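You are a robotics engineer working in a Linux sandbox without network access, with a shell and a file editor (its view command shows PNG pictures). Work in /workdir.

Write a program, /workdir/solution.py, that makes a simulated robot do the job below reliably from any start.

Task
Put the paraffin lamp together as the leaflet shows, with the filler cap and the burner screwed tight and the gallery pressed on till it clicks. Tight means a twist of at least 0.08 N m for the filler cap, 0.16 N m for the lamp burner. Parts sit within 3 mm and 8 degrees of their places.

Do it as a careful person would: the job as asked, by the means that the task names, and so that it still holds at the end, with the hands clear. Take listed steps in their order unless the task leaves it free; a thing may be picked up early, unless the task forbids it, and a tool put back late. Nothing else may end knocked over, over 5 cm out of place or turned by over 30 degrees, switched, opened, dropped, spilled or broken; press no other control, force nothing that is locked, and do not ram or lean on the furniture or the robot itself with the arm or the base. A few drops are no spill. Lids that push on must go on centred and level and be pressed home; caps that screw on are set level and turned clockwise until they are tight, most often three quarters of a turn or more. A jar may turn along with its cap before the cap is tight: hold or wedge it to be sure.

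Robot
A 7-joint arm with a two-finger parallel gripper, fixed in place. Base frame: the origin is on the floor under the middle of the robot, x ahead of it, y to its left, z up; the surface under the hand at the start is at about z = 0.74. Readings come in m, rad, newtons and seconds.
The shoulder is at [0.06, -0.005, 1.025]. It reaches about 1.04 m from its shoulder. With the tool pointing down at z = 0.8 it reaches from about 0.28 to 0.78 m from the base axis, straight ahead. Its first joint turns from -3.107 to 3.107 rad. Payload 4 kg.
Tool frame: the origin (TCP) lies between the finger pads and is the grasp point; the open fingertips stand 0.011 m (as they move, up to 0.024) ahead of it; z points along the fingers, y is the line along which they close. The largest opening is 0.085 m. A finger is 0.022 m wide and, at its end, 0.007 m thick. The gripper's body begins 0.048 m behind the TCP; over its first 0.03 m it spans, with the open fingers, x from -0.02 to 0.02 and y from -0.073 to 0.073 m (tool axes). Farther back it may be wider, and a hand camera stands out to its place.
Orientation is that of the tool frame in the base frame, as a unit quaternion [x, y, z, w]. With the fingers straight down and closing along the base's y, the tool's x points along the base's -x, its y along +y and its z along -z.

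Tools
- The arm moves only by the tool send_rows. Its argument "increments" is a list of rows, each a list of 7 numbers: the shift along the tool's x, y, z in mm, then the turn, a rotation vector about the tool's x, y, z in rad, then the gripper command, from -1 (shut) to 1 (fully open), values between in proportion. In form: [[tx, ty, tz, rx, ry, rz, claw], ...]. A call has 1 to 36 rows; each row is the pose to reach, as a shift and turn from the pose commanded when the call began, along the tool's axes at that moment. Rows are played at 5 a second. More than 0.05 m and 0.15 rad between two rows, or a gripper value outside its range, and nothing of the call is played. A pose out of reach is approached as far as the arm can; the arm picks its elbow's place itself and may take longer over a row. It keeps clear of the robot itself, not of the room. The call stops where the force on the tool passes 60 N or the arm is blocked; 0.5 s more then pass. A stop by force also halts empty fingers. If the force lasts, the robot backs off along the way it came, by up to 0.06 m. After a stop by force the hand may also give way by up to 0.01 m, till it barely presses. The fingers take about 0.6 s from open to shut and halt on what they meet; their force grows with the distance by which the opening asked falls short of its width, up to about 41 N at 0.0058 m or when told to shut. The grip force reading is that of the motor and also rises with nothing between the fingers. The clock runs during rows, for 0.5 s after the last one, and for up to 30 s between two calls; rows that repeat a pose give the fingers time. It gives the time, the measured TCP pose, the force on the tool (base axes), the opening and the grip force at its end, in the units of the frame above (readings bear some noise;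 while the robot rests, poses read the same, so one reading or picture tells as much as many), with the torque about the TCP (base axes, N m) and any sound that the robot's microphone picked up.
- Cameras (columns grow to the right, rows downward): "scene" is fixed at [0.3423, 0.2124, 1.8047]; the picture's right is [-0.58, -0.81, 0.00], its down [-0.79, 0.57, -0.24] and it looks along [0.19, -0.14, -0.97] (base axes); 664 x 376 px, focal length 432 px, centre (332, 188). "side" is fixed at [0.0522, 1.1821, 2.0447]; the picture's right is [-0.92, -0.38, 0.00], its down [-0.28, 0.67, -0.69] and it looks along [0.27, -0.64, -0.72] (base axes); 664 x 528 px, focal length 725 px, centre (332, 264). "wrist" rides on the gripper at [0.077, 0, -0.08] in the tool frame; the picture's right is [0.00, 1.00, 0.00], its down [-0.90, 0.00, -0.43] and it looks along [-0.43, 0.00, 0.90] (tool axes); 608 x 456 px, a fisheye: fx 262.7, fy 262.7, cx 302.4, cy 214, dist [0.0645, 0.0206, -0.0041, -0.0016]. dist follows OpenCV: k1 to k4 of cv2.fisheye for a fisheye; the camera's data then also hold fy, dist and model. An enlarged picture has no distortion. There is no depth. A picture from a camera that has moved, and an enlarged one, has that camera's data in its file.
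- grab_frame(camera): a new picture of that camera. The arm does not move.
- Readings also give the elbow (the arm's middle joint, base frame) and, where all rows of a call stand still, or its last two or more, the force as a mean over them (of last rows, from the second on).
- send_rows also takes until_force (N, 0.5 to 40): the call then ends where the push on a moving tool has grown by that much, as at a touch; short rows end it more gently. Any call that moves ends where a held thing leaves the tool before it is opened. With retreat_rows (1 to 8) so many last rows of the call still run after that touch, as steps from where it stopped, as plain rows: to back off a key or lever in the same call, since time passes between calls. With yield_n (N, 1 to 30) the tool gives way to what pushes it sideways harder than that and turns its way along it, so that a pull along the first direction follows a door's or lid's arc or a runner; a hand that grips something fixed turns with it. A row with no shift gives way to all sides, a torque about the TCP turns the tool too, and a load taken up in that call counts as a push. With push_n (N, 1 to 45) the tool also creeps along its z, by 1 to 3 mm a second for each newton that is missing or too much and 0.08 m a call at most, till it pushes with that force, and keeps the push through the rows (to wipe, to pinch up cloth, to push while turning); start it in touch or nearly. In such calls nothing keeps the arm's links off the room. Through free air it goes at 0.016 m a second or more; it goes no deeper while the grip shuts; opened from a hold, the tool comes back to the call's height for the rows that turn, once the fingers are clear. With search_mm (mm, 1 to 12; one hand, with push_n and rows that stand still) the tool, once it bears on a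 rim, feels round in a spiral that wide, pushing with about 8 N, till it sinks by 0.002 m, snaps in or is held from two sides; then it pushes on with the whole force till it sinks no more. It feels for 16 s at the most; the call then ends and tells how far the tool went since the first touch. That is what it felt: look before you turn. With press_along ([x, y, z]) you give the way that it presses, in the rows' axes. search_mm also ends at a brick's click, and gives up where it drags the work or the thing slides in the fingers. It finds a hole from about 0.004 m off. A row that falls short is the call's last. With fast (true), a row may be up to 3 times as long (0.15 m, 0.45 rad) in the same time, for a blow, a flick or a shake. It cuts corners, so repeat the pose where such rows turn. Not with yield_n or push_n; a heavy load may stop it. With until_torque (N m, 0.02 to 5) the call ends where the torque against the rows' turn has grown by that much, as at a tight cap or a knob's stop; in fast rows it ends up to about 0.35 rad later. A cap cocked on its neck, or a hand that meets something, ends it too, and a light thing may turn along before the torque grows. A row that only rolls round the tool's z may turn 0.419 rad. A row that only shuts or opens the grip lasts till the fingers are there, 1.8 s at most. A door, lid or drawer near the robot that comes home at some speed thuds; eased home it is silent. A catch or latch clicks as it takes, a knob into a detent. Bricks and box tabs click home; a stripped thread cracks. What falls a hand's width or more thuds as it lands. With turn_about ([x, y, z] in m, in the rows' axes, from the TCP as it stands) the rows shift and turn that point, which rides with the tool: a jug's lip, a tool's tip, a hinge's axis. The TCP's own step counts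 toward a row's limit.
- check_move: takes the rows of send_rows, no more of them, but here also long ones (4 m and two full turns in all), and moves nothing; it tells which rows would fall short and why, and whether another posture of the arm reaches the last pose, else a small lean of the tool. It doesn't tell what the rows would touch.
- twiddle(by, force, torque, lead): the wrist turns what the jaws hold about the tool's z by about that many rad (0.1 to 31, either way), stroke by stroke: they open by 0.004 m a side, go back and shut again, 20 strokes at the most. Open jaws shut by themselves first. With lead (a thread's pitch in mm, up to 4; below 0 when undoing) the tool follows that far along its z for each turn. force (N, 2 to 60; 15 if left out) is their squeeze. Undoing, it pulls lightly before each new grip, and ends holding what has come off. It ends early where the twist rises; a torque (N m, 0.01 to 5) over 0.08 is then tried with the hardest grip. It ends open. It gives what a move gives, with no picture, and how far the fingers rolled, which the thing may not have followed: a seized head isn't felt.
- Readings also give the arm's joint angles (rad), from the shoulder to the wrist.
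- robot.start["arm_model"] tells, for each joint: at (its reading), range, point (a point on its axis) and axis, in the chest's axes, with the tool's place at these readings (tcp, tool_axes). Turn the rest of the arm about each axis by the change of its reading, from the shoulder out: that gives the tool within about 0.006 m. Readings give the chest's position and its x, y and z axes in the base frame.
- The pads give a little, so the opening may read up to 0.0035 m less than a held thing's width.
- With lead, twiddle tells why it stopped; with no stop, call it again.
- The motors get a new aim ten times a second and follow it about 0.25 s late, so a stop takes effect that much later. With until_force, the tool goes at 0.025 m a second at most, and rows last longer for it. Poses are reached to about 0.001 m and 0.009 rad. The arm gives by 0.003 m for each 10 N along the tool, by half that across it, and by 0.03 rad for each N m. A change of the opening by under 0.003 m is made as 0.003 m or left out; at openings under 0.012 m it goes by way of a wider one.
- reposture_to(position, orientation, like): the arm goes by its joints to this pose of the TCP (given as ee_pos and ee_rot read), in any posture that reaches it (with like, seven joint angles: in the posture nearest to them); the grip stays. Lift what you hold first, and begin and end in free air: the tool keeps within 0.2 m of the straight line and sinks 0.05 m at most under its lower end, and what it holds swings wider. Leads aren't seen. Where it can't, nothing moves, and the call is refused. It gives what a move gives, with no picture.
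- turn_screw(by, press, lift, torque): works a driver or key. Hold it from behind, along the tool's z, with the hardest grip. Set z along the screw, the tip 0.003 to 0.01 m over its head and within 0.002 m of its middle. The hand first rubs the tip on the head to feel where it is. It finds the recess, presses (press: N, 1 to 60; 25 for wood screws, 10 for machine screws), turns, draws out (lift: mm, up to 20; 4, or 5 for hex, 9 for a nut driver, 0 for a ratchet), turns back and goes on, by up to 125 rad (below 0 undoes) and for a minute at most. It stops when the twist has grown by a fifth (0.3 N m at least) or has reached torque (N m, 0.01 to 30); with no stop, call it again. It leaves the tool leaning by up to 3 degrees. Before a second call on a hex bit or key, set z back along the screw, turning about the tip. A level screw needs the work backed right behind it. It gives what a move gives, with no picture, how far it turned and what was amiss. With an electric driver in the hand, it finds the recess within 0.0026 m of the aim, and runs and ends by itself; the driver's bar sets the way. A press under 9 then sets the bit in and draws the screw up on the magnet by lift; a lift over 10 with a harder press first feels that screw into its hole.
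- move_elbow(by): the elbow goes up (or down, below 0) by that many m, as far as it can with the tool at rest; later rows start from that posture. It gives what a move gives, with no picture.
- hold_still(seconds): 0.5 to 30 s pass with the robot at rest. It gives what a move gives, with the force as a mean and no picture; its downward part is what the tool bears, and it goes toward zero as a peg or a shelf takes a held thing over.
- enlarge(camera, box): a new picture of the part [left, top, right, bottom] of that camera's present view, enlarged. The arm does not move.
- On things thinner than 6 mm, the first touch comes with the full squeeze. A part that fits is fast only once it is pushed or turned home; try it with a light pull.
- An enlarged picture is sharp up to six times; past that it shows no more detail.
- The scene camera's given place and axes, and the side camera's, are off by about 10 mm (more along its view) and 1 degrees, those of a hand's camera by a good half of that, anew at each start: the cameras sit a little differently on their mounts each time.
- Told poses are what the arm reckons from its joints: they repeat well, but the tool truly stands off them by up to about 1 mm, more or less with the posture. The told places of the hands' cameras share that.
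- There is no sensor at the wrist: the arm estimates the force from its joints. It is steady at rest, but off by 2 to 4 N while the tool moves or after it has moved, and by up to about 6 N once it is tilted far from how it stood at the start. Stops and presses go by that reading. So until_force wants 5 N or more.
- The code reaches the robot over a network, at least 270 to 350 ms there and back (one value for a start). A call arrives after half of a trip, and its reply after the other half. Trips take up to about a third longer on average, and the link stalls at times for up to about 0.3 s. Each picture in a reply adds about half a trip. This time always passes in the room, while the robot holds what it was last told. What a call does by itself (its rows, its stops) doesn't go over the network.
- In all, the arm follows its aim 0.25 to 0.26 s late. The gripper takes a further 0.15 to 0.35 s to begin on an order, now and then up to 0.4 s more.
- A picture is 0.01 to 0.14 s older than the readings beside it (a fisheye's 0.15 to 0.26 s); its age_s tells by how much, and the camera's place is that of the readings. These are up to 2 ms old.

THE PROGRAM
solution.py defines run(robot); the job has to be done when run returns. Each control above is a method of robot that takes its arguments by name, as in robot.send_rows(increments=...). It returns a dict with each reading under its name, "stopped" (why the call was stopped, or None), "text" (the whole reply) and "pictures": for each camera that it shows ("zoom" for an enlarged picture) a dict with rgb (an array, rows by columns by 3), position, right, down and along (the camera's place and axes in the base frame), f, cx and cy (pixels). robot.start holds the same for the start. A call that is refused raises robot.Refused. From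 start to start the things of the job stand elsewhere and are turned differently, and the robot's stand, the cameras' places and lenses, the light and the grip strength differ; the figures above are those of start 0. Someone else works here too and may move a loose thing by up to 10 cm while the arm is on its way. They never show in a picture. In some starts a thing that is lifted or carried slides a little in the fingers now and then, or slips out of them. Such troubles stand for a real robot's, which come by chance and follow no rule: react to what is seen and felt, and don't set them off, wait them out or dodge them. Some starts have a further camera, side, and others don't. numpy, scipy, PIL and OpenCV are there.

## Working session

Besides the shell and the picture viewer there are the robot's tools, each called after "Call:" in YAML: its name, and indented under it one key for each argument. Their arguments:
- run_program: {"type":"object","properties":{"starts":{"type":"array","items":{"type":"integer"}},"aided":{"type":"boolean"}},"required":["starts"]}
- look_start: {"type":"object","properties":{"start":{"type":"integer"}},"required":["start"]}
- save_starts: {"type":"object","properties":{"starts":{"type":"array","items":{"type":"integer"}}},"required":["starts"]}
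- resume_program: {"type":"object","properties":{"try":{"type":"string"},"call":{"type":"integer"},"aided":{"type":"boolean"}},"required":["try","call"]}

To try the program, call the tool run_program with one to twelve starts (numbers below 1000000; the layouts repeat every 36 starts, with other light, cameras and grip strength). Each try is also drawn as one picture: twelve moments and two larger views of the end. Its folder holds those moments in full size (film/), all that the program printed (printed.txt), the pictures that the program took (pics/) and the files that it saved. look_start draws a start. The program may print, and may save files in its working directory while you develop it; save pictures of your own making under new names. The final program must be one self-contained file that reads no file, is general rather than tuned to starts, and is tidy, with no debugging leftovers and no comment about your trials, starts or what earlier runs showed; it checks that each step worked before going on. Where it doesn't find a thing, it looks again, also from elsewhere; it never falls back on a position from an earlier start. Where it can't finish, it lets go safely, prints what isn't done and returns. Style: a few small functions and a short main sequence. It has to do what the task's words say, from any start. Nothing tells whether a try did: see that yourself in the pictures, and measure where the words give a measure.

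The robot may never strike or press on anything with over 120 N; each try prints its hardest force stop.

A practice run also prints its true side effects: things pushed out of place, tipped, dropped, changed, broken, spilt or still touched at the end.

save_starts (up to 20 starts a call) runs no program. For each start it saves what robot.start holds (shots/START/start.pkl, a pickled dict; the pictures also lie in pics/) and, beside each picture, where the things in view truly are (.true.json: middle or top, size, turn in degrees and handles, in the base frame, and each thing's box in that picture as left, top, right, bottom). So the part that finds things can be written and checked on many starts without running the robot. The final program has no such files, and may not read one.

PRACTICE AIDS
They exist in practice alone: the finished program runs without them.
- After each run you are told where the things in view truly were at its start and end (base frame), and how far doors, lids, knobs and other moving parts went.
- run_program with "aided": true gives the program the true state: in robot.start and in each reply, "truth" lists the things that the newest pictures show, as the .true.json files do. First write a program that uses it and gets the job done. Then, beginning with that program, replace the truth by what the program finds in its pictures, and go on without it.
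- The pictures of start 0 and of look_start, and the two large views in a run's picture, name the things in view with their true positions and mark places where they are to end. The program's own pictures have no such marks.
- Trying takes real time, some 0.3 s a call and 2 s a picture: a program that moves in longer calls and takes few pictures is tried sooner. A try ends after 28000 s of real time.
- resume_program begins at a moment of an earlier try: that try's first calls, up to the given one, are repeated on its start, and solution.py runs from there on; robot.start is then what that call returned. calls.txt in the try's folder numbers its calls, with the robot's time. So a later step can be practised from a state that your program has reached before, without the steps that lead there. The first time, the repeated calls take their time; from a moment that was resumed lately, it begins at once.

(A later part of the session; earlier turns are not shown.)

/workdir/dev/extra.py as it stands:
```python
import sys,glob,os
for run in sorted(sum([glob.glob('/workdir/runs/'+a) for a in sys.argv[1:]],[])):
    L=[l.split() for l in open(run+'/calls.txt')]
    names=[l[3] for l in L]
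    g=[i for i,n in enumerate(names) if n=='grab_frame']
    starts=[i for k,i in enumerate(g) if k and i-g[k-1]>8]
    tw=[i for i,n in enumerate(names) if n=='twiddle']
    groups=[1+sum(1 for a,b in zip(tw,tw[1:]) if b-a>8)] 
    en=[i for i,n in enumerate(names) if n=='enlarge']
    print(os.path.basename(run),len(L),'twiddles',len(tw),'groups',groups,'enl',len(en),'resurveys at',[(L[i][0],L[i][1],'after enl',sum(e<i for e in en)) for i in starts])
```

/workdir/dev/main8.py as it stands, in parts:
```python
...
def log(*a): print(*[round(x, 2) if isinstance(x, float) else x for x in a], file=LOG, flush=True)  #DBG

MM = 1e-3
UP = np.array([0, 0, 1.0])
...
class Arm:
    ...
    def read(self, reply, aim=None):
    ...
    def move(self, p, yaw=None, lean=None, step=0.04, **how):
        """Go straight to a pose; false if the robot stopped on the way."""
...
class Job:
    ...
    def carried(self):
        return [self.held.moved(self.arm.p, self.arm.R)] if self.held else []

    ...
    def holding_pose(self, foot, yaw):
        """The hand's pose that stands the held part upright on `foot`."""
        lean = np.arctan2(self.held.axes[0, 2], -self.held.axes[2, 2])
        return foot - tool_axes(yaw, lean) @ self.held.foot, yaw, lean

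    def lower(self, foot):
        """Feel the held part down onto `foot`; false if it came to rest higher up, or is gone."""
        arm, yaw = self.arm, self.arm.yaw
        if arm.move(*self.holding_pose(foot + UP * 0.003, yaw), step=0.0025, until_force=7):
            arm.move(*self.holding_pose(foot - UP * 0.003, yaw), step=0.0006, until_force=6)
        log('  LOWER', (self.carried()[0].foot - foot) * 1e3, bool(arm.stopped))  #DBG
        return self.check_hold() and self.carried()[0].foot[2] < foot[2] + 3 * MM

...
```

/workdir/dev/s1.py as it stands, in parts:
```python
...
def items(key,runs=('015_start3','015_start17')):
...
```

View /workdir/v/b1021.png

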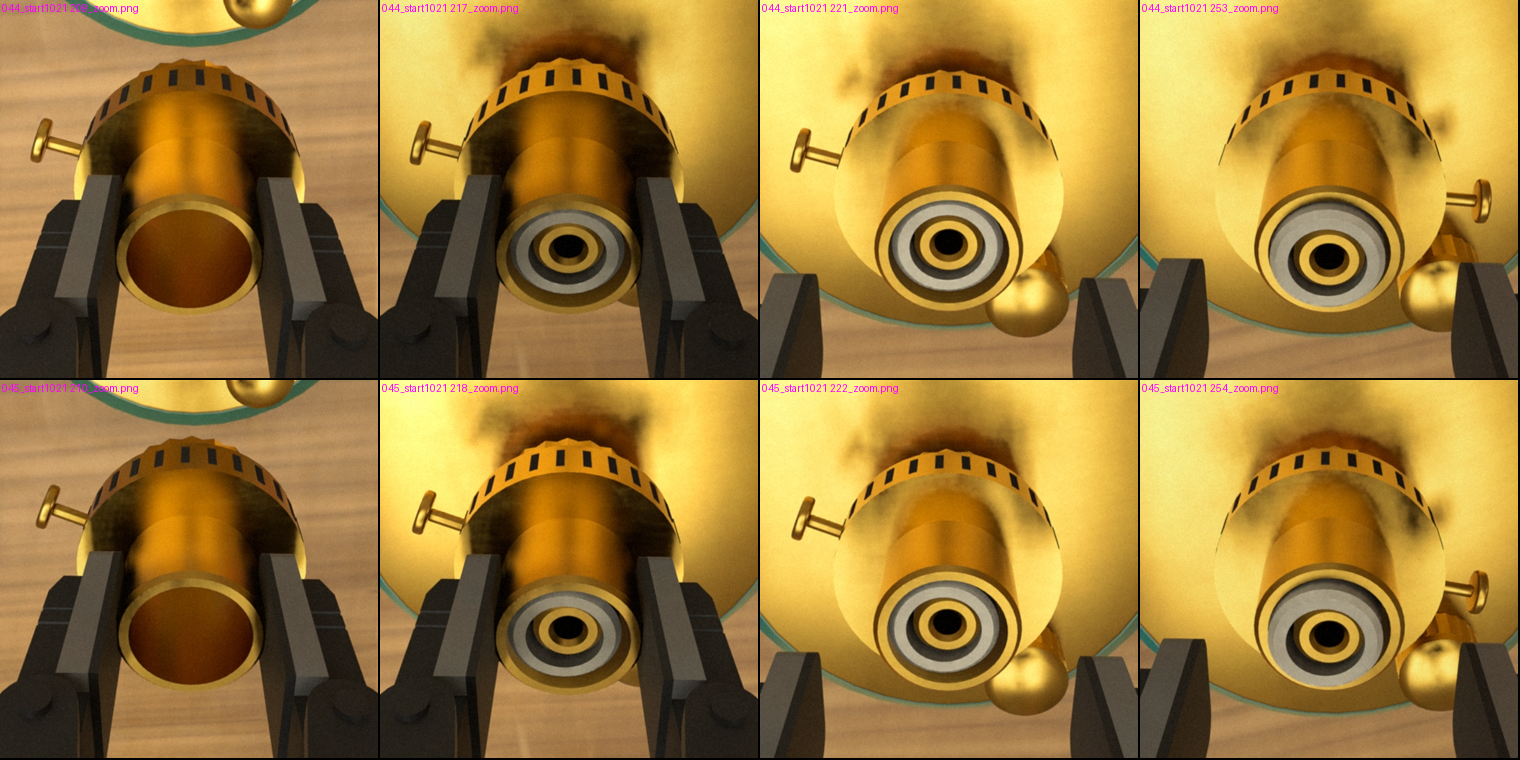

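Call:
run_program:
  starts: [1024,1025,1026,1027,1028,1029,1030,1031,1032,1033,1034,1035]
  aided: false

```text
start 1024: the program ran to its end; ended at 891 s after 410 calls; force stops 0; side effects: none; picture: runs/046_start1024/film.png
truly, at the start (base frame, m): green lamp fount middle [0.697, -0.064, 0.804], turned 154.0 degrees; wick sleeve middle [0.57, 0.13, 0.771], turned -90.0 degrees; flame spreader middle [0.65, 0.125, 0.765], turned -90.0 degrees; shade ring middle [0.592, -0.259, 0.749], turned -90.0 degrees; glass chimney middle [0.462, -0.44, 0.805], turned 143.0 degrees; white lamp shade middle [0.708, -0.354, 0.787], turned -90.0 degrees; smoke cap middle [0.73, 0.13, 0.759], turned -90.0 degrees; filler cap middle [0.458, 0.316, 0.747], turned -140.0 degrees; lamp burner middle [0.65, 0.245, 0.769], turned -90.0 degrees; chimney gallery middle [0.73, 0.245, 0.754], turned 0.0 degrees; blue lamp tray middle [0.65, 0.185, 0.752], turned -90.0 degrees
truly, at the end (base frame, m): green lamp fount middle [0.698, -0.063, 0.804], turned 148.0 degrees; wick sleeve middle [0.699, -0.063, 0.843], turned -124.0 degrees; flame spreader middle [0.699, -0.063, 0.869], turned -107.0 degrees; shade ring middle [0.699, -0.063, 0.85], turned -69.0 degrees; glass chimney middle [0.698, -0.063, 0.927], turned -175.0 degrees; white lamp shade middle [0.699, -0.063, 0.891], turned -68.0 degrees; smoke cap middle [0.699, -0.063, 0.998], turned -107.0 degrees; filler cap middle [0.687, -0.016, 0.824], turned 152.0 degrees; lamp burner middle [0.696, -0.068, 0.842], turned 60.0 degrees; chimney gallery middle [0.698, -0.063, 0.867], turned -22.0 degrees; lamp leaflet middle [0.919, -0.049, 0.873], turned -90.0 degrees; blue lamp tray middle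 [0.65, 0.185, 0.752], turned -90.0 degrees; red lamp tray middle [0.65, -0.307, 0.745], turned -90.0 degrees
The lamp is assembled.

start 1025: the program ran to its end; ended at 881 s after 412 calls; force stops 0; side effects: none; picture: runs/046_start1025/film.png
truly, at the start (base frame, m): green lamp fount middle [0.61, -0.16, 0.804], turned -90.0 degrees; wick sleeve middle [0.57, 0.03, 0.771], turned -90.0 degrees; flame spreader middle [0.65, 0.025, 0.765], turned -90.0 degrees; shade ring middle [0.592, -0.357, 0.749], turned -90.0 degrees; glass chimney middle [0.457, -0.537, 0.805], turned 94.0 degrees; white lamp shade middle [0.708, -0.451, 0.787], turned -90.0 degrees; smoke cap middle [0.73, 0.03, 0.759], turned -90.0 degrees; filler cap middle [0.534, 0.24, 0.747], turned 49.0 degrees; lamp burner middle [0.65, 0.145, 0.769], turned -90.0 degrees; chimney gallery middle [0.73, 0.145, 0.754], turned 0.0 degrees
truly, at the end (base frame, m): green lamp fount middle [0.612, -0.161, 0.804], turned -94.0 degrees; wick sleeve middle [0.613, -0.161, 0.843], turned -111.0 degrees; flame spreader middle [0.612, -0.161, 0.869], turned -109.0 degrees; shade ring middle [0.613, -0.161, 0.85], turned -76.0 degrees; glass chimney middle [0.612, -0.16, 0.927], turned 128.0 degrees; white lamp shade middle [0.613, -0.162, 0.891], turned -71.0 degrees; smoke cap middle [0.612, -0.161, 0.998], turned -109.0 degrees; filler cap middle [0.576, -0.192, 0.824], turned 20.0 degrees; lamp burner middle [0.609, -0.166, 0.842], turned 58.0 degrees; chimney gallery middle [0.612, -0.161, 0.867], turned -30.0 degrees; blue lamp tray middle [0.65, 0.085, 0.752], turned -90.0 degrees
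The lamp is assembled.

start 1026: the program ran to its end; ended at 950 s after 460 calls; force stops 0; side effects: none; picture: runs/046_start1026/film.png
truly, at the start (base frame, m): green lamp fount middle [0.668, -0.071, 0.804], turned -165.0 degrees; wick sleeve middle [0.57, 0.13, 0.771], turned -90.0 degrees; flame spreader middle [0.65, 0.125, 0.765], turned -90.0 degrees; shade ring middle [0.592, -0.257, 0.749], turned -90.0 degrees; glass chimney middle [0.542, -0.465, 0.805], turned -59.0 degrees; white lamp shade middle [0.708, -0.351, 0.787], turned -90.0 degrees; smoke cap middle [0.73, 0.13, 0.759], turned -90.0 degrees; filler cap middle [0.593, 0.201, 0.751], turned -68.0 degrees; lamp burner middle [0.65, 0.245, 0.769], turned -90.0 degrees; chimney gallery middle [0.73, 0.245, 0.754], turned 0.0 degrees; blue lamp tray middle [0.65, 0.185, 0.752], turned -90.0 degrees
truly, at the end (base frame, m): green lamp fount middle [0.668, -0.074, 0.804], turned -174.0 degrees; wick sleeve middle [0.668, -0.074, 0.843], turned -117.0 degrees; flame spreader middle [0.668, -0.073, 0.869], turned -109.0 degrees; shade ring middle [0.668, -0.074, 0.85], turned -67.0 degrees; glass chimney middle [0.668, -0.074, 0.927], turned -22.0 degrees; white lamp shade middle [0.669, -0.073, 0.891], turned -69.0 degrees; smoke cap middle [0.668, -0.073, 0.998], turned -108.0 degrees; filler cap middle [0.63, -0.044, 0.824], turned -103.0 degrees; lamp burner middle [0.666, -0.079, 0.842], turned 66.0 degrees; chimney gallery middle [0.668, -0.074, 0.867], turned -26.0 degrees; lamp leaflet middle [0.915, -0.027, 0.873], turned -88.0 degrees; blue lamp tray middle [0.65, 0.185, 0.752], turned -90.0 degrees; red lamp tray middle [0.65, -0.305, 0.745], turned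 -90.0 degrees
The lamp is assembled.

start 1027: the program ran to its end; ended at 1024 s after 518 calls; force stops 0; side effects: none; picture: runs/046_start1027/film.png
truly, at the start (base frame, m): green lamp fount middle [0.63, -0.119, 0.804], turned 164.0 degrees; wick sleeve middle [0.524, 0.088, 0.771], turned -90.0 degrees; flame spreader middle [0.604, 0.082, 0.765], turned -90.0 degrees; shade ring middle [0.555, -0.325, 0.749], turned -86.0 degrees; glass chimney middle [0.425, -0.499, 0.805], turned -142.0 degrees; white lamp shade middle [0.677, -0.411, 0.787], turned -86.0 degrees; smoke cap middle [0.684, 0.087, 0.759], turned -90.0 degrees; filler cap middle [0.529, 0.157, 0.751], turned 94.0 degrees; lamp burner middle [0.605, 0.202, 0.769], turned -90.0 degrees; chimney gallery middle [0.685, 0.201, 0.754], turned 0.0 degrees; red lamp tray middle [0.616, -0.369, 0.745], turned -86.0 degrees
truly, at the end (base frame, m): green lamp fount middle [0.63, -0.119, 0.804], turned 165.0 degrees; wick sleeve middle [0.63, -0.118, 0.843], turned -126.0 degrees; flame spreader middle [0.63, -0.119, 0.869], turned -113.0 degrees; shade ring middle [0.63, -0.119, 0.85], turned -72.0 degrees; glass chimney middle [0.629, -0.119, 0.927], turned -100.0 degrees; white lamp shade middle [0.631, -0.118, 0.891], turned -64.0 degrees; smoke cap middle [0.63, -0.119, 0.998], turned -110.0 degrees; filler cap middle [0.606, -0.077, 0.824], turned 36.0 degrees; lamp burner middle [0.627, -0.123, 0.842], turned 58.0 degrees; chimney gallery middle [0.63, -0.119, 0.867], turned -29.0 degrees; lamp leaflet middle [0.878, -0.05, 0.873], turned -89.0 degrees; blue lamp tray middle [0.604, 0.141, 0.752], turned -90.0 degrees
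The lamp is assembled.

start 1028: the program ran to its end; ended at 969 s after 463 calls; force stops 0; side effects: none; picture: runs/046_start1028/film.png
truly, at the start (base frame, m): green lamp fount middle [0.61, -0.06, 0.804], turned -90.0 degrees; wick sleeve middle [0.58, 0.136, 0.771], turned -90.0 degrees; flame spreader middle [0.66, 0.131, 0.765], turned -90.0 degrees; shade ring middle [0.592, -0.257, 0.749], turned -90.0 degrees; glass chimney middle [0.472, -0.448, 0.805], turned 91.0 degrees; white lamp shade middle [0.708, -0.351, 0.787], turned -90.0 degrees; smoke cap middle [0.74, 0.135, 0.759], turned -90.0 degrees; filler cap middle [0.5, 0.259, 0.747], turned -161.0 degrees; lamp burner middle [0.661, 0.251, 0.769], turned -90.0 degrees; chimney gallery middle [0.741, 0.25, 0.754], turned 0.0 degrees; red lamp tray middle [0.65, -0.305, 0.745], turned -90.0 degrees; blue lamp tray middle [0.661, 0.191, 0.752], turned -90.0 degrees
truly, at the end (base frame, m): green lamp fount middle [0.613, -0.062, 0.804], turned -97.0 degrees; wick sleeve middle [0.612, -0.062, 0.843], turned -122.0 degrees; flame spreader middle [0.613, -0.063, 0.869], turned -109.0 degrees; shade ring middle [0.613, -0.062, 0.85], turned -66.0 degrees; glass chimney middle [0.613, -0.063, 0.927], turned 132.0 degrees; white lamp shade middle [0.613, -0.062, 0.891], turned -68.0 degrees; smoke cap middle [0.612, -0.063, 0.998], turned -108.0 degrees; filler cap middle [0.575, -0.091, 0.824], turned 162.0 degrees; lamp burner middle [0.61, -0.066, 0.842], turned 58.0 degrees; chimney gallery middle [0.613, -0.062, 0.867], turned -26.0 degrees
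The lamp is assembled.

start 1029: the program ran to its end; ended at 914 s after 447 calls; force stops 0; side effects: none; picture: runs/046_start1029/film.png
truly, at the start (base frame, m): green lamp fount middle [0.61, -0.06, 0.804], turned -90.0 degrees; wick sleeve middle [0.57, 0.13, 0.771], turned -90.0 degrees; flame spreader middle [0.65, 0.125, 0.765], turned -90.0 degrees; shade ring middle [0.593, -0.29, 0.749], turned -94.0 degrees; glass chimney middle [0.564, -0.424, 0.809], turned -58.0 degrees; white lamp shade middle [0.701, -0.392, 0.787], turned -94.0 degrees; smoke cap middle [0.73, 0.13, 0.759], turned -90.0 degrees; filler cap middle [0.486, 0.313, 0.747], turned -104.0 degrees; lamp burner middle [0.65, 0.245, 0.769], turned -90.0 degrees; chimney gallery middle [0.73, 0.245, 0.754], turned 0.0 degrees; blue lamp tray middle [0.65, 0.185, 0.752], turned -90.0 degrees
truly, at the end (base frame, m): green lamp fount middle [0.606, -0.06, 0.804], turned -91.0 degrees; wick sleeve middle [0.606, -0.06, 0.843], turned -120.0 degrees; flame spreader middle [0.606, -0.06, 0.869], turned -108.0 degrees; shade ring middle [0.606, -0.06, 0.85], turned -66.0 degrees; glass chimney middle [0.606, -0.06, 0.927], turned -24.0 degrees; white lamp shade middle [0.606, -0.06, 0.891], turned -69.0 degrees; smoke cap middle [0.606, -0.059, 0.998], turned -107.0 degrees; filler cap middle [0.572, -0.094, 0.824], turned -141.0 degrees; lamp burner middle [0.604, -0.065, 0.842], turned 61.0 degrees; chimney gallery middle [0.606, -0.06, 0.867], turned -26.0 degrees; blue lamp tray middle [0.649, 0.185, 0.752], turned -90.0 degrees
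The lamp is assembled.

start 1030: the program ran to its end; ended at 885 s after 411 calls; force stops 0; side effects: none; picture: runs/046_start1030/film.png
truly, at the start (base frame, m): green lamp fount middle [0.626, -0.002, 0.804], turned 109.0 degrees; wick sleeve middle [0.712, -0.197, 0.771], turned 92.0 degrees; flame spreader middle [0.632, -0.195, 0.765], turned 92.0 degrees; shade ring middle [0.702, 0.206, 0.749], turned 86.0 degrees; glass chimney middle [0.722, 0.321, 0.809], turned 86.0 degrees; white lamp shade middle [0.593, 0.308, 0.787], turned 86.0 degrees; smoke cap middle [0.552, -0.203, 0.759], turned 92.0 degrees; filler cap middle [0.858, -0.241, 0.747], turned 2.0 degrees; lamp burner middle [0.637, -0.315, 0.769], turned 92.0 degrees; chimney gallery middle [0.557, -0.318, 0.754], turned -178.0 degrees; lamp leaflet middle [0.384, -0.052, 0.873], turned 93.0 degrees
truly, at the end (base frame, m): green lamp fount middle [0.626, -0.002, 0.804], turned 108.0 degrees; wick sleeve middle [0.626, -0.002, 0.843], turned 112.0 degrees; flame spreader middle [0.626, -0.002, 0.869], turned 111.0 degrees; shade ring middle [0.626, -0.002, 0.85], turned 60.0 degrees; glass chimney middle [0.626, -0.002, 0.927], turned 60.0 degrees; white lamp shade middle [0.627, -0.002, 0.891], turned 56.0 degrees; smoke cap middle [0.626, -0.002, 0.998], turned 115.0 degrees; filler cap middle [0.647, 0.041, 0.824], turned 68.0 degrees; lamp burner middle [0.623, 0.003, 0.842], turned -60.0 degrees; chimney gallery middle [0.626, -0.002, 0.867], turned -145.0 degrees; lamp leaflet middle [0.384, -0.052, 0.873], turned 93.0 degrees; blue lamp tray middle [0.634, -0.255, 0.752], turned 92.0 degrees
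truly, parts that move: barrel pump handle turns from 0 (shut) to 40 (open) degrees: -0 at the start, -0 to -0 on the way, -0 at the end
The lamp is assembled.

start 1031: the program ran to its end; ended at 970 s after 463 calls; force stops 0; side effects: none; picture: runs/046_start1031/film.png
truly, at the start (base frame, m): green lamp fount middle [0.61, -0.16, 0.804], turned -90.0 degrees; wick sleeve middle [0.57, 0.03, 0.771], turned -90.0 degrees; flame spreader middle [0.65, 0.025, 0.765], turned -90.0 degrees; shade ring middle [0.599, -0.392, 0.749], turned -86.0 degrees; glass chimney middle [0.49, -0.466, 0.805], turned -2.0 degrees; white lamp shade middle [0.72, -0.478, 0.787], turned -86.0 degrees; smoke cap middle [0.73, 0.03, 0.759], turned -90.0 degrees; filler cap middle [0.445, 0.1, 0.747], turned 150.0 degrees; lamp burner middle [0.65, 0.145, 0.769], turned -90.0 degrees; chimney gallery middle [0.73, 0.145, 0.754], turned 0.0 degrees; blue lamp tray middle [0.65, 0.085, 0.752], turned -90.0 degrees
truly, at the end (base frame, m): green lamp fount middle [0.611, -0.162, 0.804], turned -94.0 degrees; wick sleeve middle [0.612, -0.162, 0.843], turned -113.0 degrees; flame spreader middle [0.611, -0.162, 0.869], turned -109.0 degrees; shade ring middle [0.611, -0.162, 0.85], turned -76.0 degrees; glass chimney middle [0.611, -0.161, 0.927], turned 29.0 degrees; white lamp shade middle [0.611, -0.162, 0.891], turned -67.0 degrees; smoke cap middle [0.611, -0.162, 0.998], turned -109.0 degrees; filler cap middle [0.575, -0.193, 0.824], turned 134.0 degrees; lamp burner middle [0.608, -0.166, 0.842], turned 51.0 degrees; chimney gallery middle [0.611, -0.162, 0.867], turned -30.0 degrees; blue lamp tray middle [0.65, 0.085, 0.752], turned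 -90.0 degrees
The lamp is assembled.

start 1032: the program ran to its end; ended at 1067 s after 526 calls; force stops 0; side effects: none; picture: runs/046_start1032/film.png
truly, at the start (base frame, m): green lamp fount middle [0.614, 0.002, 0.804], turned 152.0 degrees; wick sleeve middle [0.73, -0.18, 0.771], turned 90.0 degrees; flame spreader middle [0.65, -0.175, 0.765], turned 90.0 degrees; shade ring middle [0.708, 0.207, 0.749], turned 90.0 degrees; glass chimney middle [0.751, 0.416, 0.805], turned 132.0 degrees; white lamp shade middle [0.592, 0.301, 0.787], turned 90.0 degrees; smoke cap middle [0.57, -0.18, 0.759], turned 90.0 degrees; filler cap middle [0.809, -0.245, 0.747], turned -157.0 degrees; lamp burner middle [0.65, -0.296, 0.769], turned 90.0 degrees; chimney gallery middle [0.57, -0.295, 0.754], turned 180.0 degrees; lamp leaflet middle [0.384, -0.009, 0.873], turned 94.0 degrees; red lamp tray middle [0.65, 0.255, 0.745], turned 90.0 degrees
truly, at the end (base frame, m): green lamp fount middle [0.613, 0.001, 0.804], turned 149.0 degrees; wick sleeve middle [0.613, 0.001, 0.843], turned 112.0 degrees; flame spreader middle [0.613, 0.002, 0.869], turned 102.0 degrees; shade ring middle [0.613, 0.002, 0.85], turned 120.0 degrees; glass chimney middle [0.614, 0.001, 0.927], turned 102.0 degrees; white lamp shade middle [0.614, 0.002, 0.891], turned 53.0 degrees; smoke cap middle [0.613, 0.001, 0.998], turned 101.0 degrees; filler cap middle [0.601, 0.048, 0.824], turned -171.0 degrees; lamp burner middle [0.61, 0.006, 0.842], turned -64.0 degrees; chimney gallery middle [0.613, 0.001, 0.867], turned -143.0 degrees; lamp leaflet middle [0.384, -0.009, 0.873], turned 94.0 degrees; blue lamp tray middle [0.65, -0.235, 0.752], turned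 90.0 degrees
truly, parts that move: barrel pump handle turns from 0 (shut) to 40 (open) degrees: -0 at the start, -0 to -0 on the way, -0 at the end
The lamp is assembled.

start 1033: the program ran to its end; ended at 881 s after 411 calls; force stops 0; side effects: none; picture: runs/046_start1033/film.png
truly, at the start (base frame, m): green lamp fount middle [0.69, 0.01, 0.804], turned 90.0 degrees; wick sleeve middle [0.73, -0.18, 0.771], turned 90.0 degrees; flame spreader middle [0.65, -0.175, 0.765], turned 90.0 degrees; shade ring middle [0.708, 0.207, 0.749], turned 90.0 degrees; glass chimney middle [0.809, 0.286, 0.805], turned 179.0 degrees; white lamp shade middle [0.592, 0.301, 0.787], turned 90.0 degrees; smoke cap middle [0.57, -0.18, 0.759], turned 90.0 degrees; filler cap middle [0.759, -0.322, 0.751], turned 79.0 degrees; lamp burner middle [0.65, -0.296, 0.769], turned 90.0 degrees; chimney gallery middle [0.57, -0.295, 0.754], turned 180.0 degrees; red lamp tray middle [0.65, 0.255, 0.745], turned 90.0 degrees; lamp leaflet middle [0.391, -0.066, 0.873], turned 92.0 degrees
truly, at the end (base frame, m): green lamp fount middle [0.69, 0.01, 0.804], turned 90.0 degrees; wick sleeve middle [0.691, 0.01, 0.843], turned 107.0 degrees; flame spreader middle [0.691, 0.01, 0.869], turned 107.0 degrees; shade ring middle [0.69, 0.01, 0.85], turned 121.0 degrees; glass chimney middle [0.691, 0.01, 0.927], turned 159.0 degrees; white lamp shade middle [0.691, 0.011, 0.891], turned 62.0 degrees; smoke cap middle [0.691, 0.01, 0.998], turned 110.0 degrees; filler cap middle [0.724, 0.044, 0.824], turned 131.0 degrees; lamp burner middle [0.688, 0.015, 0.842], turned -63.0 degrees; chimney gallery middle [0.69, 0.01, 0.867], turned -149.0 degrees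; lamp leaflet middle [0.391, -0.066, 0.873], turned 92.0 degrees; blue lamp tray middle [0.65, -0.235, 0.752], turned 90.0 degrees; red lamp tray middle [0.65, 0.255, 0.745], turned 90.0 degrees
truly, parts that move: barrel pump handle turns from 0 (shut) to 40 (open) degrees: -0 at the start, -0 to -0 on the way, -0 at the end
The lamp is assembled.

start 1034: the program ran to its end; ended at 858 s after 410 calls; force stops 0; side effects: none; picture: runs/046_start1034/film.png
truly, at the start (base frame, m): green lamp fount middle [0.632, -0.106, 0.804], turned -106.0 degrees; wick sleeve middle [0.54, 0.086, 0.771], turned -88.0 degrees; flame spreader middle [0.62, 0.085, 0.765], turned -88.0 degrees; shade ring middle [0.542, -0.307, 0.749], turned -90.0 degrees; glass chimney middle [0.475, -0.516, 0.805], turned 108.0 degrees; white lamp shade middle [0.658, -0.401, 0.787], turned -90.0 degrees; smoke cap middle [0.699, 0.093, 0.759], turned -88.0 degrees; filler cap middle [0.403, 0.145, 0.747], turned -134.0 degrees; lamp burner middle [0.615, 0.205, 0.769], turned -88.0 degrees; chimney gallery middle [0.695, 0.208, 0.754], turned 2.0 degrees; blue lamp tray middle [0.617, 0.145, 0.752], turned -88.0 degrees
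truly, at the end (base frame, m): green lamp fount middle [0.633, -0.106, 0.804], turned -108.0 degrees; wick sleeve middle [0.633, -0.106, 0.843], turned -111.0 degrees; flame spreader middle [0.633, -0.106, 0.869], turned -108.0 degrees; shade ring middle [0.633, -0.106, 0.85], turned -70.0 degrees; glass chimney middle [0.633, -0.106, 0.927], turned 149.0 degrees; white lamp shade middle [0.634, -0.105, 0.891], turned -67.0 degrees; smoke cap middle [0.634, -0.105, 0.998], turned -107.0 degrees; filler cap middle [0.59, -0.128, 0.824], turned -173.0 degrees; lamp burner middle [0.63, -0.111, 0.842], turned 61.0 degrees; chimney gallery middle [0.633, -0.106, 0.867], turned -26.0 degrees; lamp leaflet middle [0.869, -0.125, 0.873], turned -93.0 degrees; blue lamp tray middle [0.617, 0.144, 0.752], turned -88.0 degrees; red lamp tray middle [0.6, -0.355, 0.745], turned -90.0 degrees
The lamp is assembled.

start 1035: the program ran to its end; ended at 867 s after 411 calls; force stops 0; side effects: none; picture: runs/046_start1035/film.png
truly, at the start (base frame, m): green lamp fount middle [0.693, -0.034, 0.804], turned -83.0 degrees; wick sleeve middle [0.57, 0.13, 0.771], turned -90.0 degrees; flame spreader middle [0.65, 0.125, 0.765], turned -90.0 degrees; shade ring middle [0.582, -0.264, 0.749], turned -87.0 degrees; glass chimney middle [0.596, -0.388, 0.809], turned -72.0 degrees; white lamp shade middle [0.703, -0.352, 0.787], turned -87.0 degrees; smoke cap middle [0.73, 0.13, 0.759], turned -90.0 degrees; filler cap middle [0.444, 0.327, 0.747], turned 90.0 degrees; lamp burner middle [0.65, 0.245, 0.769], turned -90.0 degrees; chimney gallery middle [0.73, 0.245, 0.754], turned 0.0 degrees; blue lamp tray middle [0.65, 0.185, 0.752], turned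 -90.0 degrees
truly, at the end (base frame, m): green lamp fount middle [0.693, -0.035, 0.804], turned -83.0 degrees; wick sleeve middle [0.693, -0.034, 0.843], turned -109.0 degrees; flame spreader middle [0.694, -0.035, 0.869], turned -105.0 degrees; shade ring middle [0.693, -0.035, 0.85], turned -63.0 degrees; glass chimney middle [0.694, -0.035, 0.927], turned -40.0 degrees; white lamp shade middle [0.692, -0.035, 0.891], turned -61.0 degrees; smoke cap middle [0.694, -0.035, 0.998], turned -104.0 degrees; filler cap middle [0.664, -0.073, 0.824], turned 65.0 degrees; lamp burner middle [0.691, -0.04, 0.842], turned 66.0 degrees; chimney gallery middle [0.693, -0.035, 0.867], turned -23.0 degrees; lamp leaflet middle [0.924, 0.034, 0.873], turned -91.0 degrees; blue lamp tray middle [0.65, 0.185, 0.752], turned -90.0 degrees
The lamp is assembled.
```

```bash
cd /workdir && cmp solution.py dev/final8.py && cmp solution.py runs/046_start1035/solution.py && cmp solution.py runs/044_start1012/solution.py && echo same; python3 dev/extra.py '046*'; python3 - <<'E'
import glob,os
from PIL import Image, ImageDraw
rows=[]
for run in sorted(glob.glob('runs/044_*')+glob.glob('runs/046_*')):
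    names=[l.split()[3] for l in open(run+'/calls.txt')]
    g=[i for i,n in enumerate(names) if n=='grab_frame']; en=[i for i,n in enumerate(names) if n=='enlarge']
    z=sorted(glob.glob(run+'/pics/*_zoom.png'))
    for k,i in enumerate(g):
        if k and i-g[k-1]>8:
            n=sum(e<i for e in en); row=Image.new('RGB',(5*150,150))
            for j,f in enumerate(z[n-4:n+1]):
                im=Image.open(f).convert('RGB'); im.thumbnail((148,148)); ImageDraw.Draw(im).text((2,2),run[-4:]+' '+os.path.basename(f)[:3]+(' after' if j==4 else ''),fill=(255,0,255)); row.paste(im,(j*150,0))
            rows.append(row)
h=(len(rows)+1)//2
M=Image.new('RGB',(1520,150*h))
for i,r in enumerate(rows): M.paste(r,(770*(i//h),150*(i%h)))
M.save('v/extra046.png'); print(len(rows))
E
```

```text
same
046_start1024 410 twiddles 17 groups [2] enl 74 resurveys at []
046_start1025 412 twiddles 18 groups [2] enl 74 resurveys at []
046_start1026 460 twiddles 18 groups [2] enl 75 resurveys at [('167', '379.6', 'after enl', 23)]
046_start1027 518 twiddles 17 groups [2] enl 99 resurveys at []
046_start1028 463 twiddles 17 groups [2] enl 76 resurveys at [('258', '615.2', 'after enl', 39)]
046_start1029 447 twiddles 17 groups [2] enl 83 resurveys at []
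046_start1030 411 twiddles 17 groups [2] enl 74 resurveys at []
046_start1031 463 twiddles 17 groups [2] enl 76 resurveys at [('170', '390.5', 'after enl', 24)]
046_start1032 526 twiddles 17 groups [2] enl 80 resurveys at [('258', '618.5', 'after enl', 39), ('421', '892.7', 'after enl', 65)]
046_start1033 411 twiddles 17 groups [2] enl 74 resurveys at []
046_start1034 410 twiddles 17 groups [2] enl 74 resurveys at []
046_start1035 411 twiddles 18 groups [2] enl 74 resurveys at []
8
```

View /workdir/v/extra046.png

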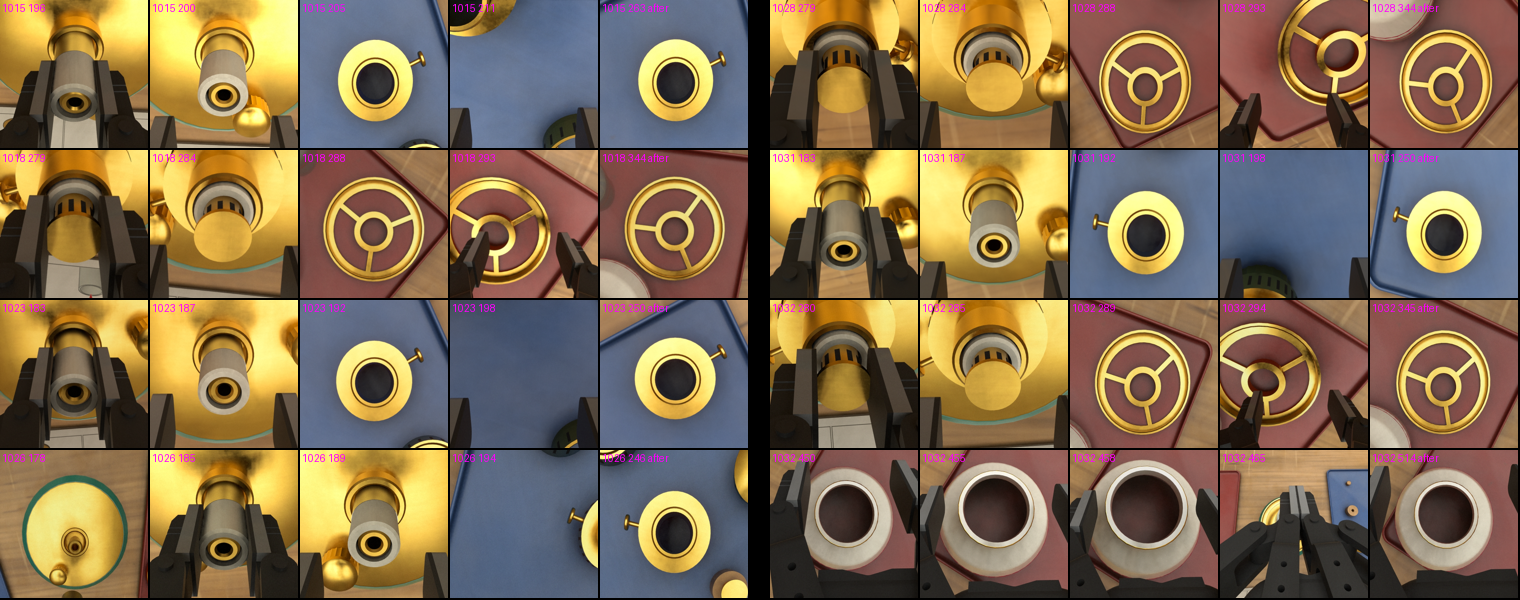

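```bash
cd /workdir && python3 - <<'E'
import glob,os
from PIL import Image, ImageDraw
for s in ('1027','1029'):
    z=sorted(glob.glob(f'/workdir/runs/046_start{s}/pics/*_zoom.png'))[7:]
    M=Image.new('RGB',(13*120,120*((len(z)+12)//13)))
    for j,f in enumerate(z):
        im=Image.open(f).convert('RGB'); im.thumbnail((118,118)); ImageDraw.Draw(im).text((2,2),os.path.basename(f)[:3],fill=(255,0,255)); M.paste(im,(j%13*120,j//13*120))
    M.save(f'v/z{s}.png')
E
```

```text
(no output)
```

View /workdir/v/z1027.png

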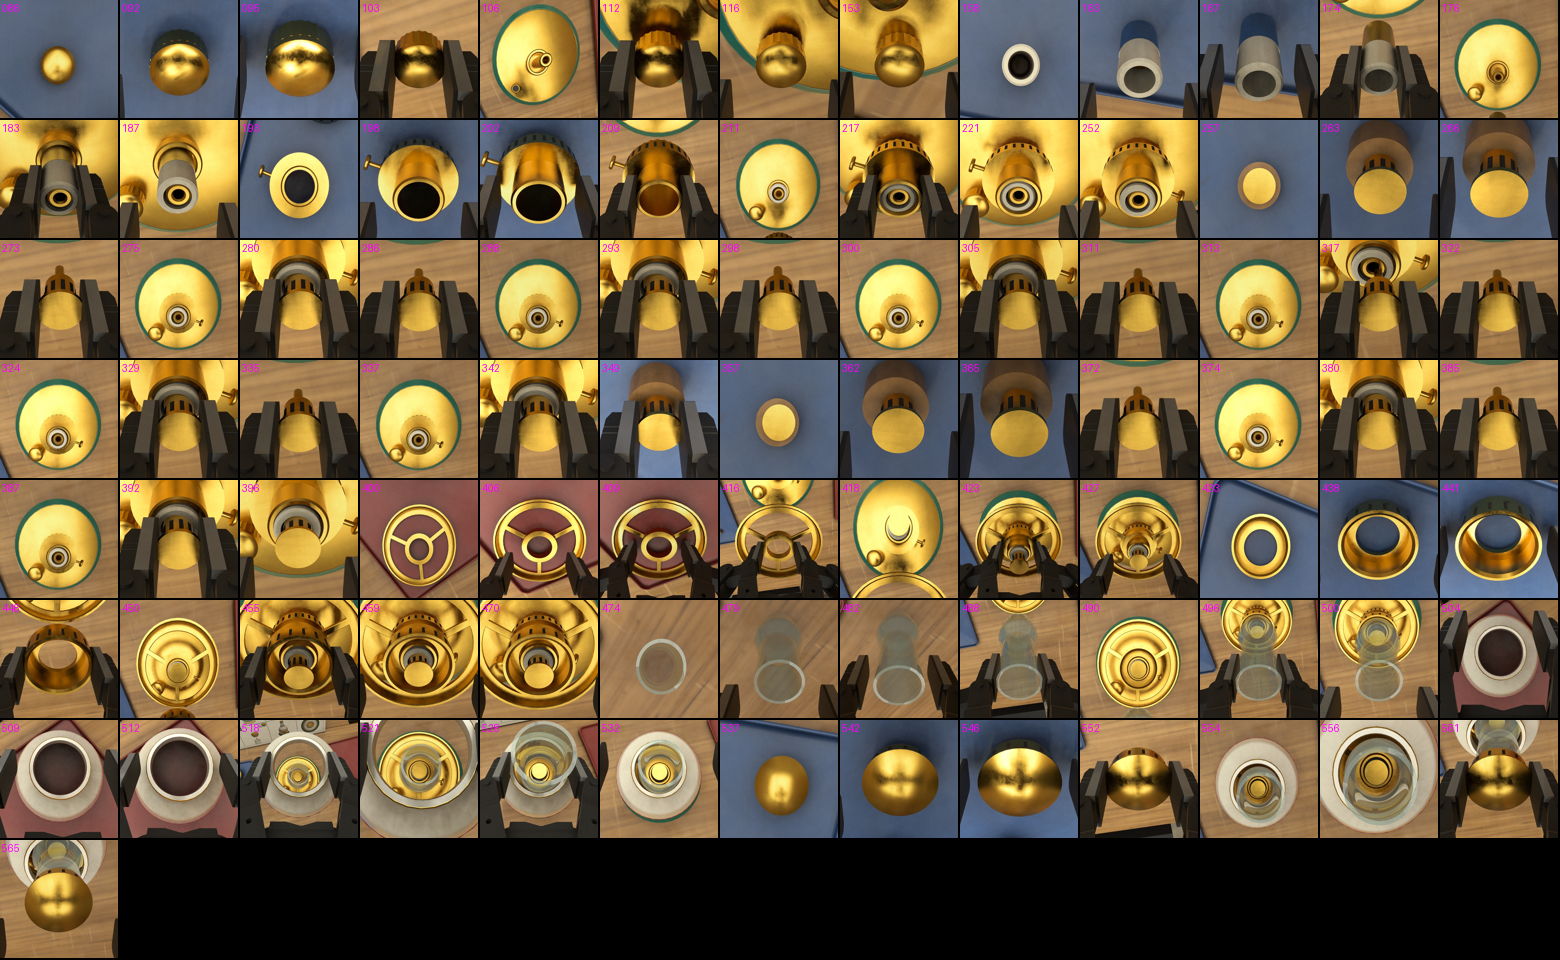

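View /workdir/v/z1029.png

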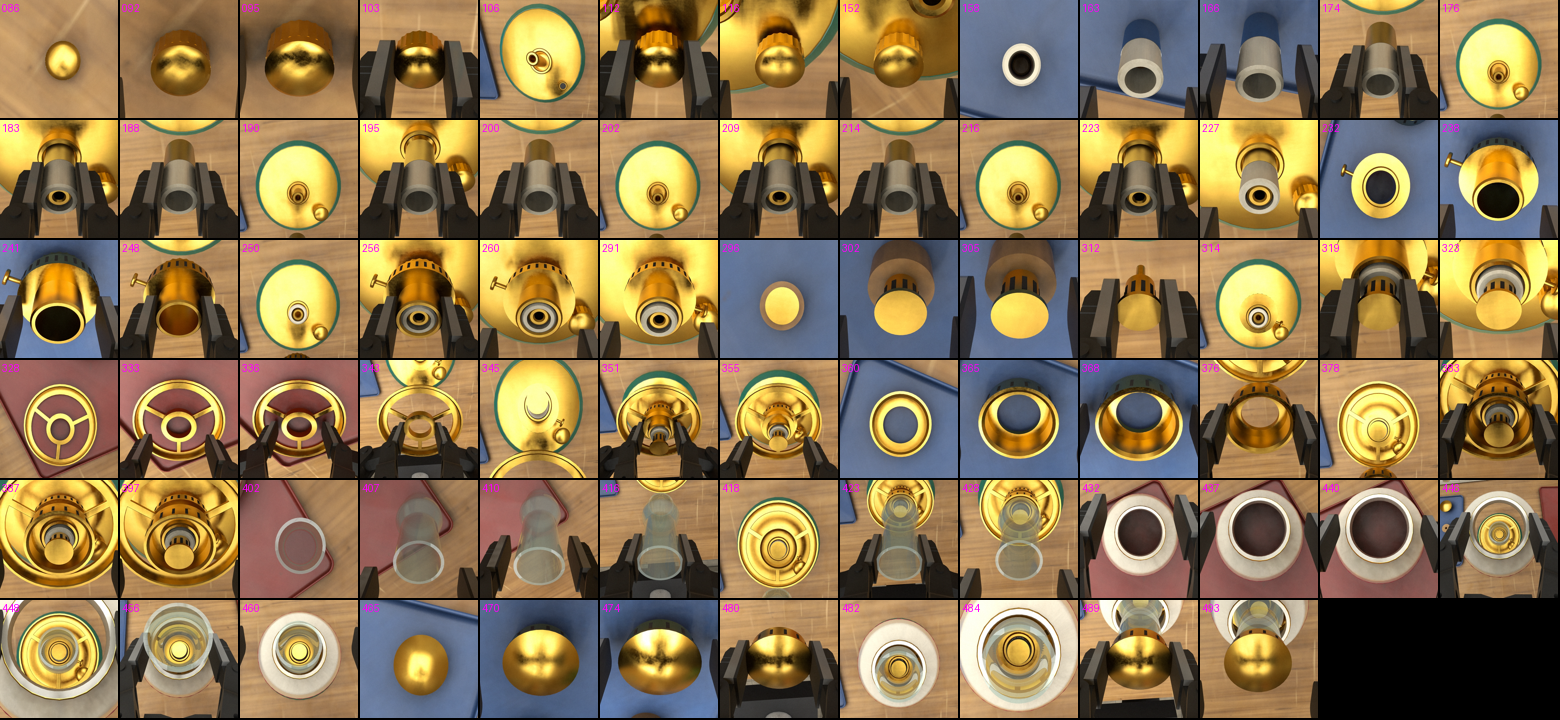

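```bash
cd /workdir && cat > dev/lowers.py <<'E'
import sys,re,glob,collections
import numpy as np
def nums(s): return [float(x) for x in re.findall(r'-?\d+\.?\d*(?:e-?\d+)?',s)]
seat={'filler cap':.821,'wick sleeve':.816,'lamp burner':.822,'flame spreader':.851,'shade ring':.845,'chimney gallery':.858,'glass chimney':.862,'white lamp shade':.848,'smoke cap':.983}
D=collections.defaultdict(list)
for run in sorted(sum([glob.glob('/workdir/runs/'+a) for a in sys.argv[1:]],[])):
    try: L=open(run+'/log.txt').read().splitlines()
    except FileNotFoundError: continue
    for i,l in enumerate(L):
        if l.startswith('=='): part=' '.join(l.split()[1:-2])
        if l.startswith('  LOWER'):
            h=[x for x in L[i+1:i+3] if x.startswith('  hold')]
            if not h or '|' not in h[0]: continue
            true=float(re.search(r'foot (\S+)',h[0]).group(1))
            d=nums(h[0].split(' d ')[1])[2]
            blocked=any('BLOCKED' in x for x in L[i+1:i+4])
            D[part].append((nums(l)[2]-d,(true-seat[part])*1e3,blocked,run[-13:],'True' in l))
for p,v in D.items():
    e=np.array([x[0] for x in v]); t=np.array([x[1] for x in v]); ok=e<8
    print(p,len(v),'est pct',np.percentile(e[ok],[0,10,50,90,100]).round(1),'bias',(e-t)[ok].mean().round(1),'sd',(e-t)[ok].std().round(1),'stopped',np.mean([x[4] for x in v]).round(2))
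    print('    blocked:',[(round(x[0],1),round(x[1]),x[3]) for x in v if x[2]])
E
python3 dev/lowers.py '029*' '030*' '038*' '039*' '04[1235]*'
```

```text
filler cap 56 est pct [-1.3 -0.8  0.2  0.7  1.1] bias 0.0 sd 0.6 stopped 0.55
    blocked: []
wick sleeve 58 est pct [-0.7 -0.2  0.4  1.2  1.9] bias 0.4 sd 0.6 stopped 0.4
    blocked: [(51.4, 51, '/038_start205'), (50.6, 51, '/042_start233')]
lamp burner 56 est pct [-0.5 -0.3 -0.1  0.1  0.4] bias -0.1 sd 0.2 stopped 0.59
    blocked: []
flame spreader 59 est pct [0.2 0.8 1.4 2.5 4. ] bias 1.4 sd 0.6 stopped 0.93
    blocked: [(3.3, 2, '/029_start131'), (4.0, 2, '042_start1009'), (3.7, 2, '043_start1003')]
shade ring 57 est pct [-0.4 -0.2 -0.   0.2  0.3] bias -0.0 sd 0.1 stopped 0.58
    blocked: [(19.6, 19, '/029_start158')]
chimney gallery 57 est pct [-0.3 -0.2 -0.   0.2  6.8] bias 0.0 sd 0.3 stopped 0.3
    blocked: [(6.8, 7, '043_start1005')]
glass chimney 56 est pct [-0.2 -0.   0.2  0.4  0.8] bias 0.5 sd 0.5 stopped 0.34
    blocked: []
white lamp shade 57 est pct [-0.9 -0.5  0.   0.6  5.6] bias 0.1 sd 0.5 stopped 0.33
    blocked: [(5.6, 5, '/038_start202')]
smoke cap 56 est pct [-0.5 -0.2  0.   0.2  0.4] bias 0.3 sd 0.5 stopped 0.05
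    blocked: []
```

```bash
cd /workdir && python3 - <<'E'
p='dev/main.py'; s=open(p).read()
a='''        arm, yaw = self.arm, self.arm.yaw
        if arm.move(*self.holding_pose(foot + UP * 0.003'''
b='''        arm, yaw, slack = self.arm, self.arm.yaw, (3 if self.held.part.torque else 5) * MM
        if arm.move(*self.holding_pose(foot + UP * 0.003'''
assert a in s; s=s.replace(a,b)
a='self.carried()[0].foot[2] < foot[2] + 3 * MM'
assert a in s; s=s.replace(a,'self.carried()[0].foot[2] < foot[2] + slack')
open(p,'w').write(s)
E
diff dev/main8.py dev/main.py; cp dev/main.py solution.py; python3 -m py_compile solution.py
```

```text
662c662
<         arm, yaw = self.arm, self.arm.yaw
---
>         arm, yaw, slack = self.arm, self.arm.yaw, (3 if self.held.part.torque else 5) * MM
666c666
<         return self.check_hold() and self.carried()[0].foot[2] < foot[2] + 3 * MM
---
>         return self.check_hold() and self.carried()[0].foot[2] < foot[2] + slack
```

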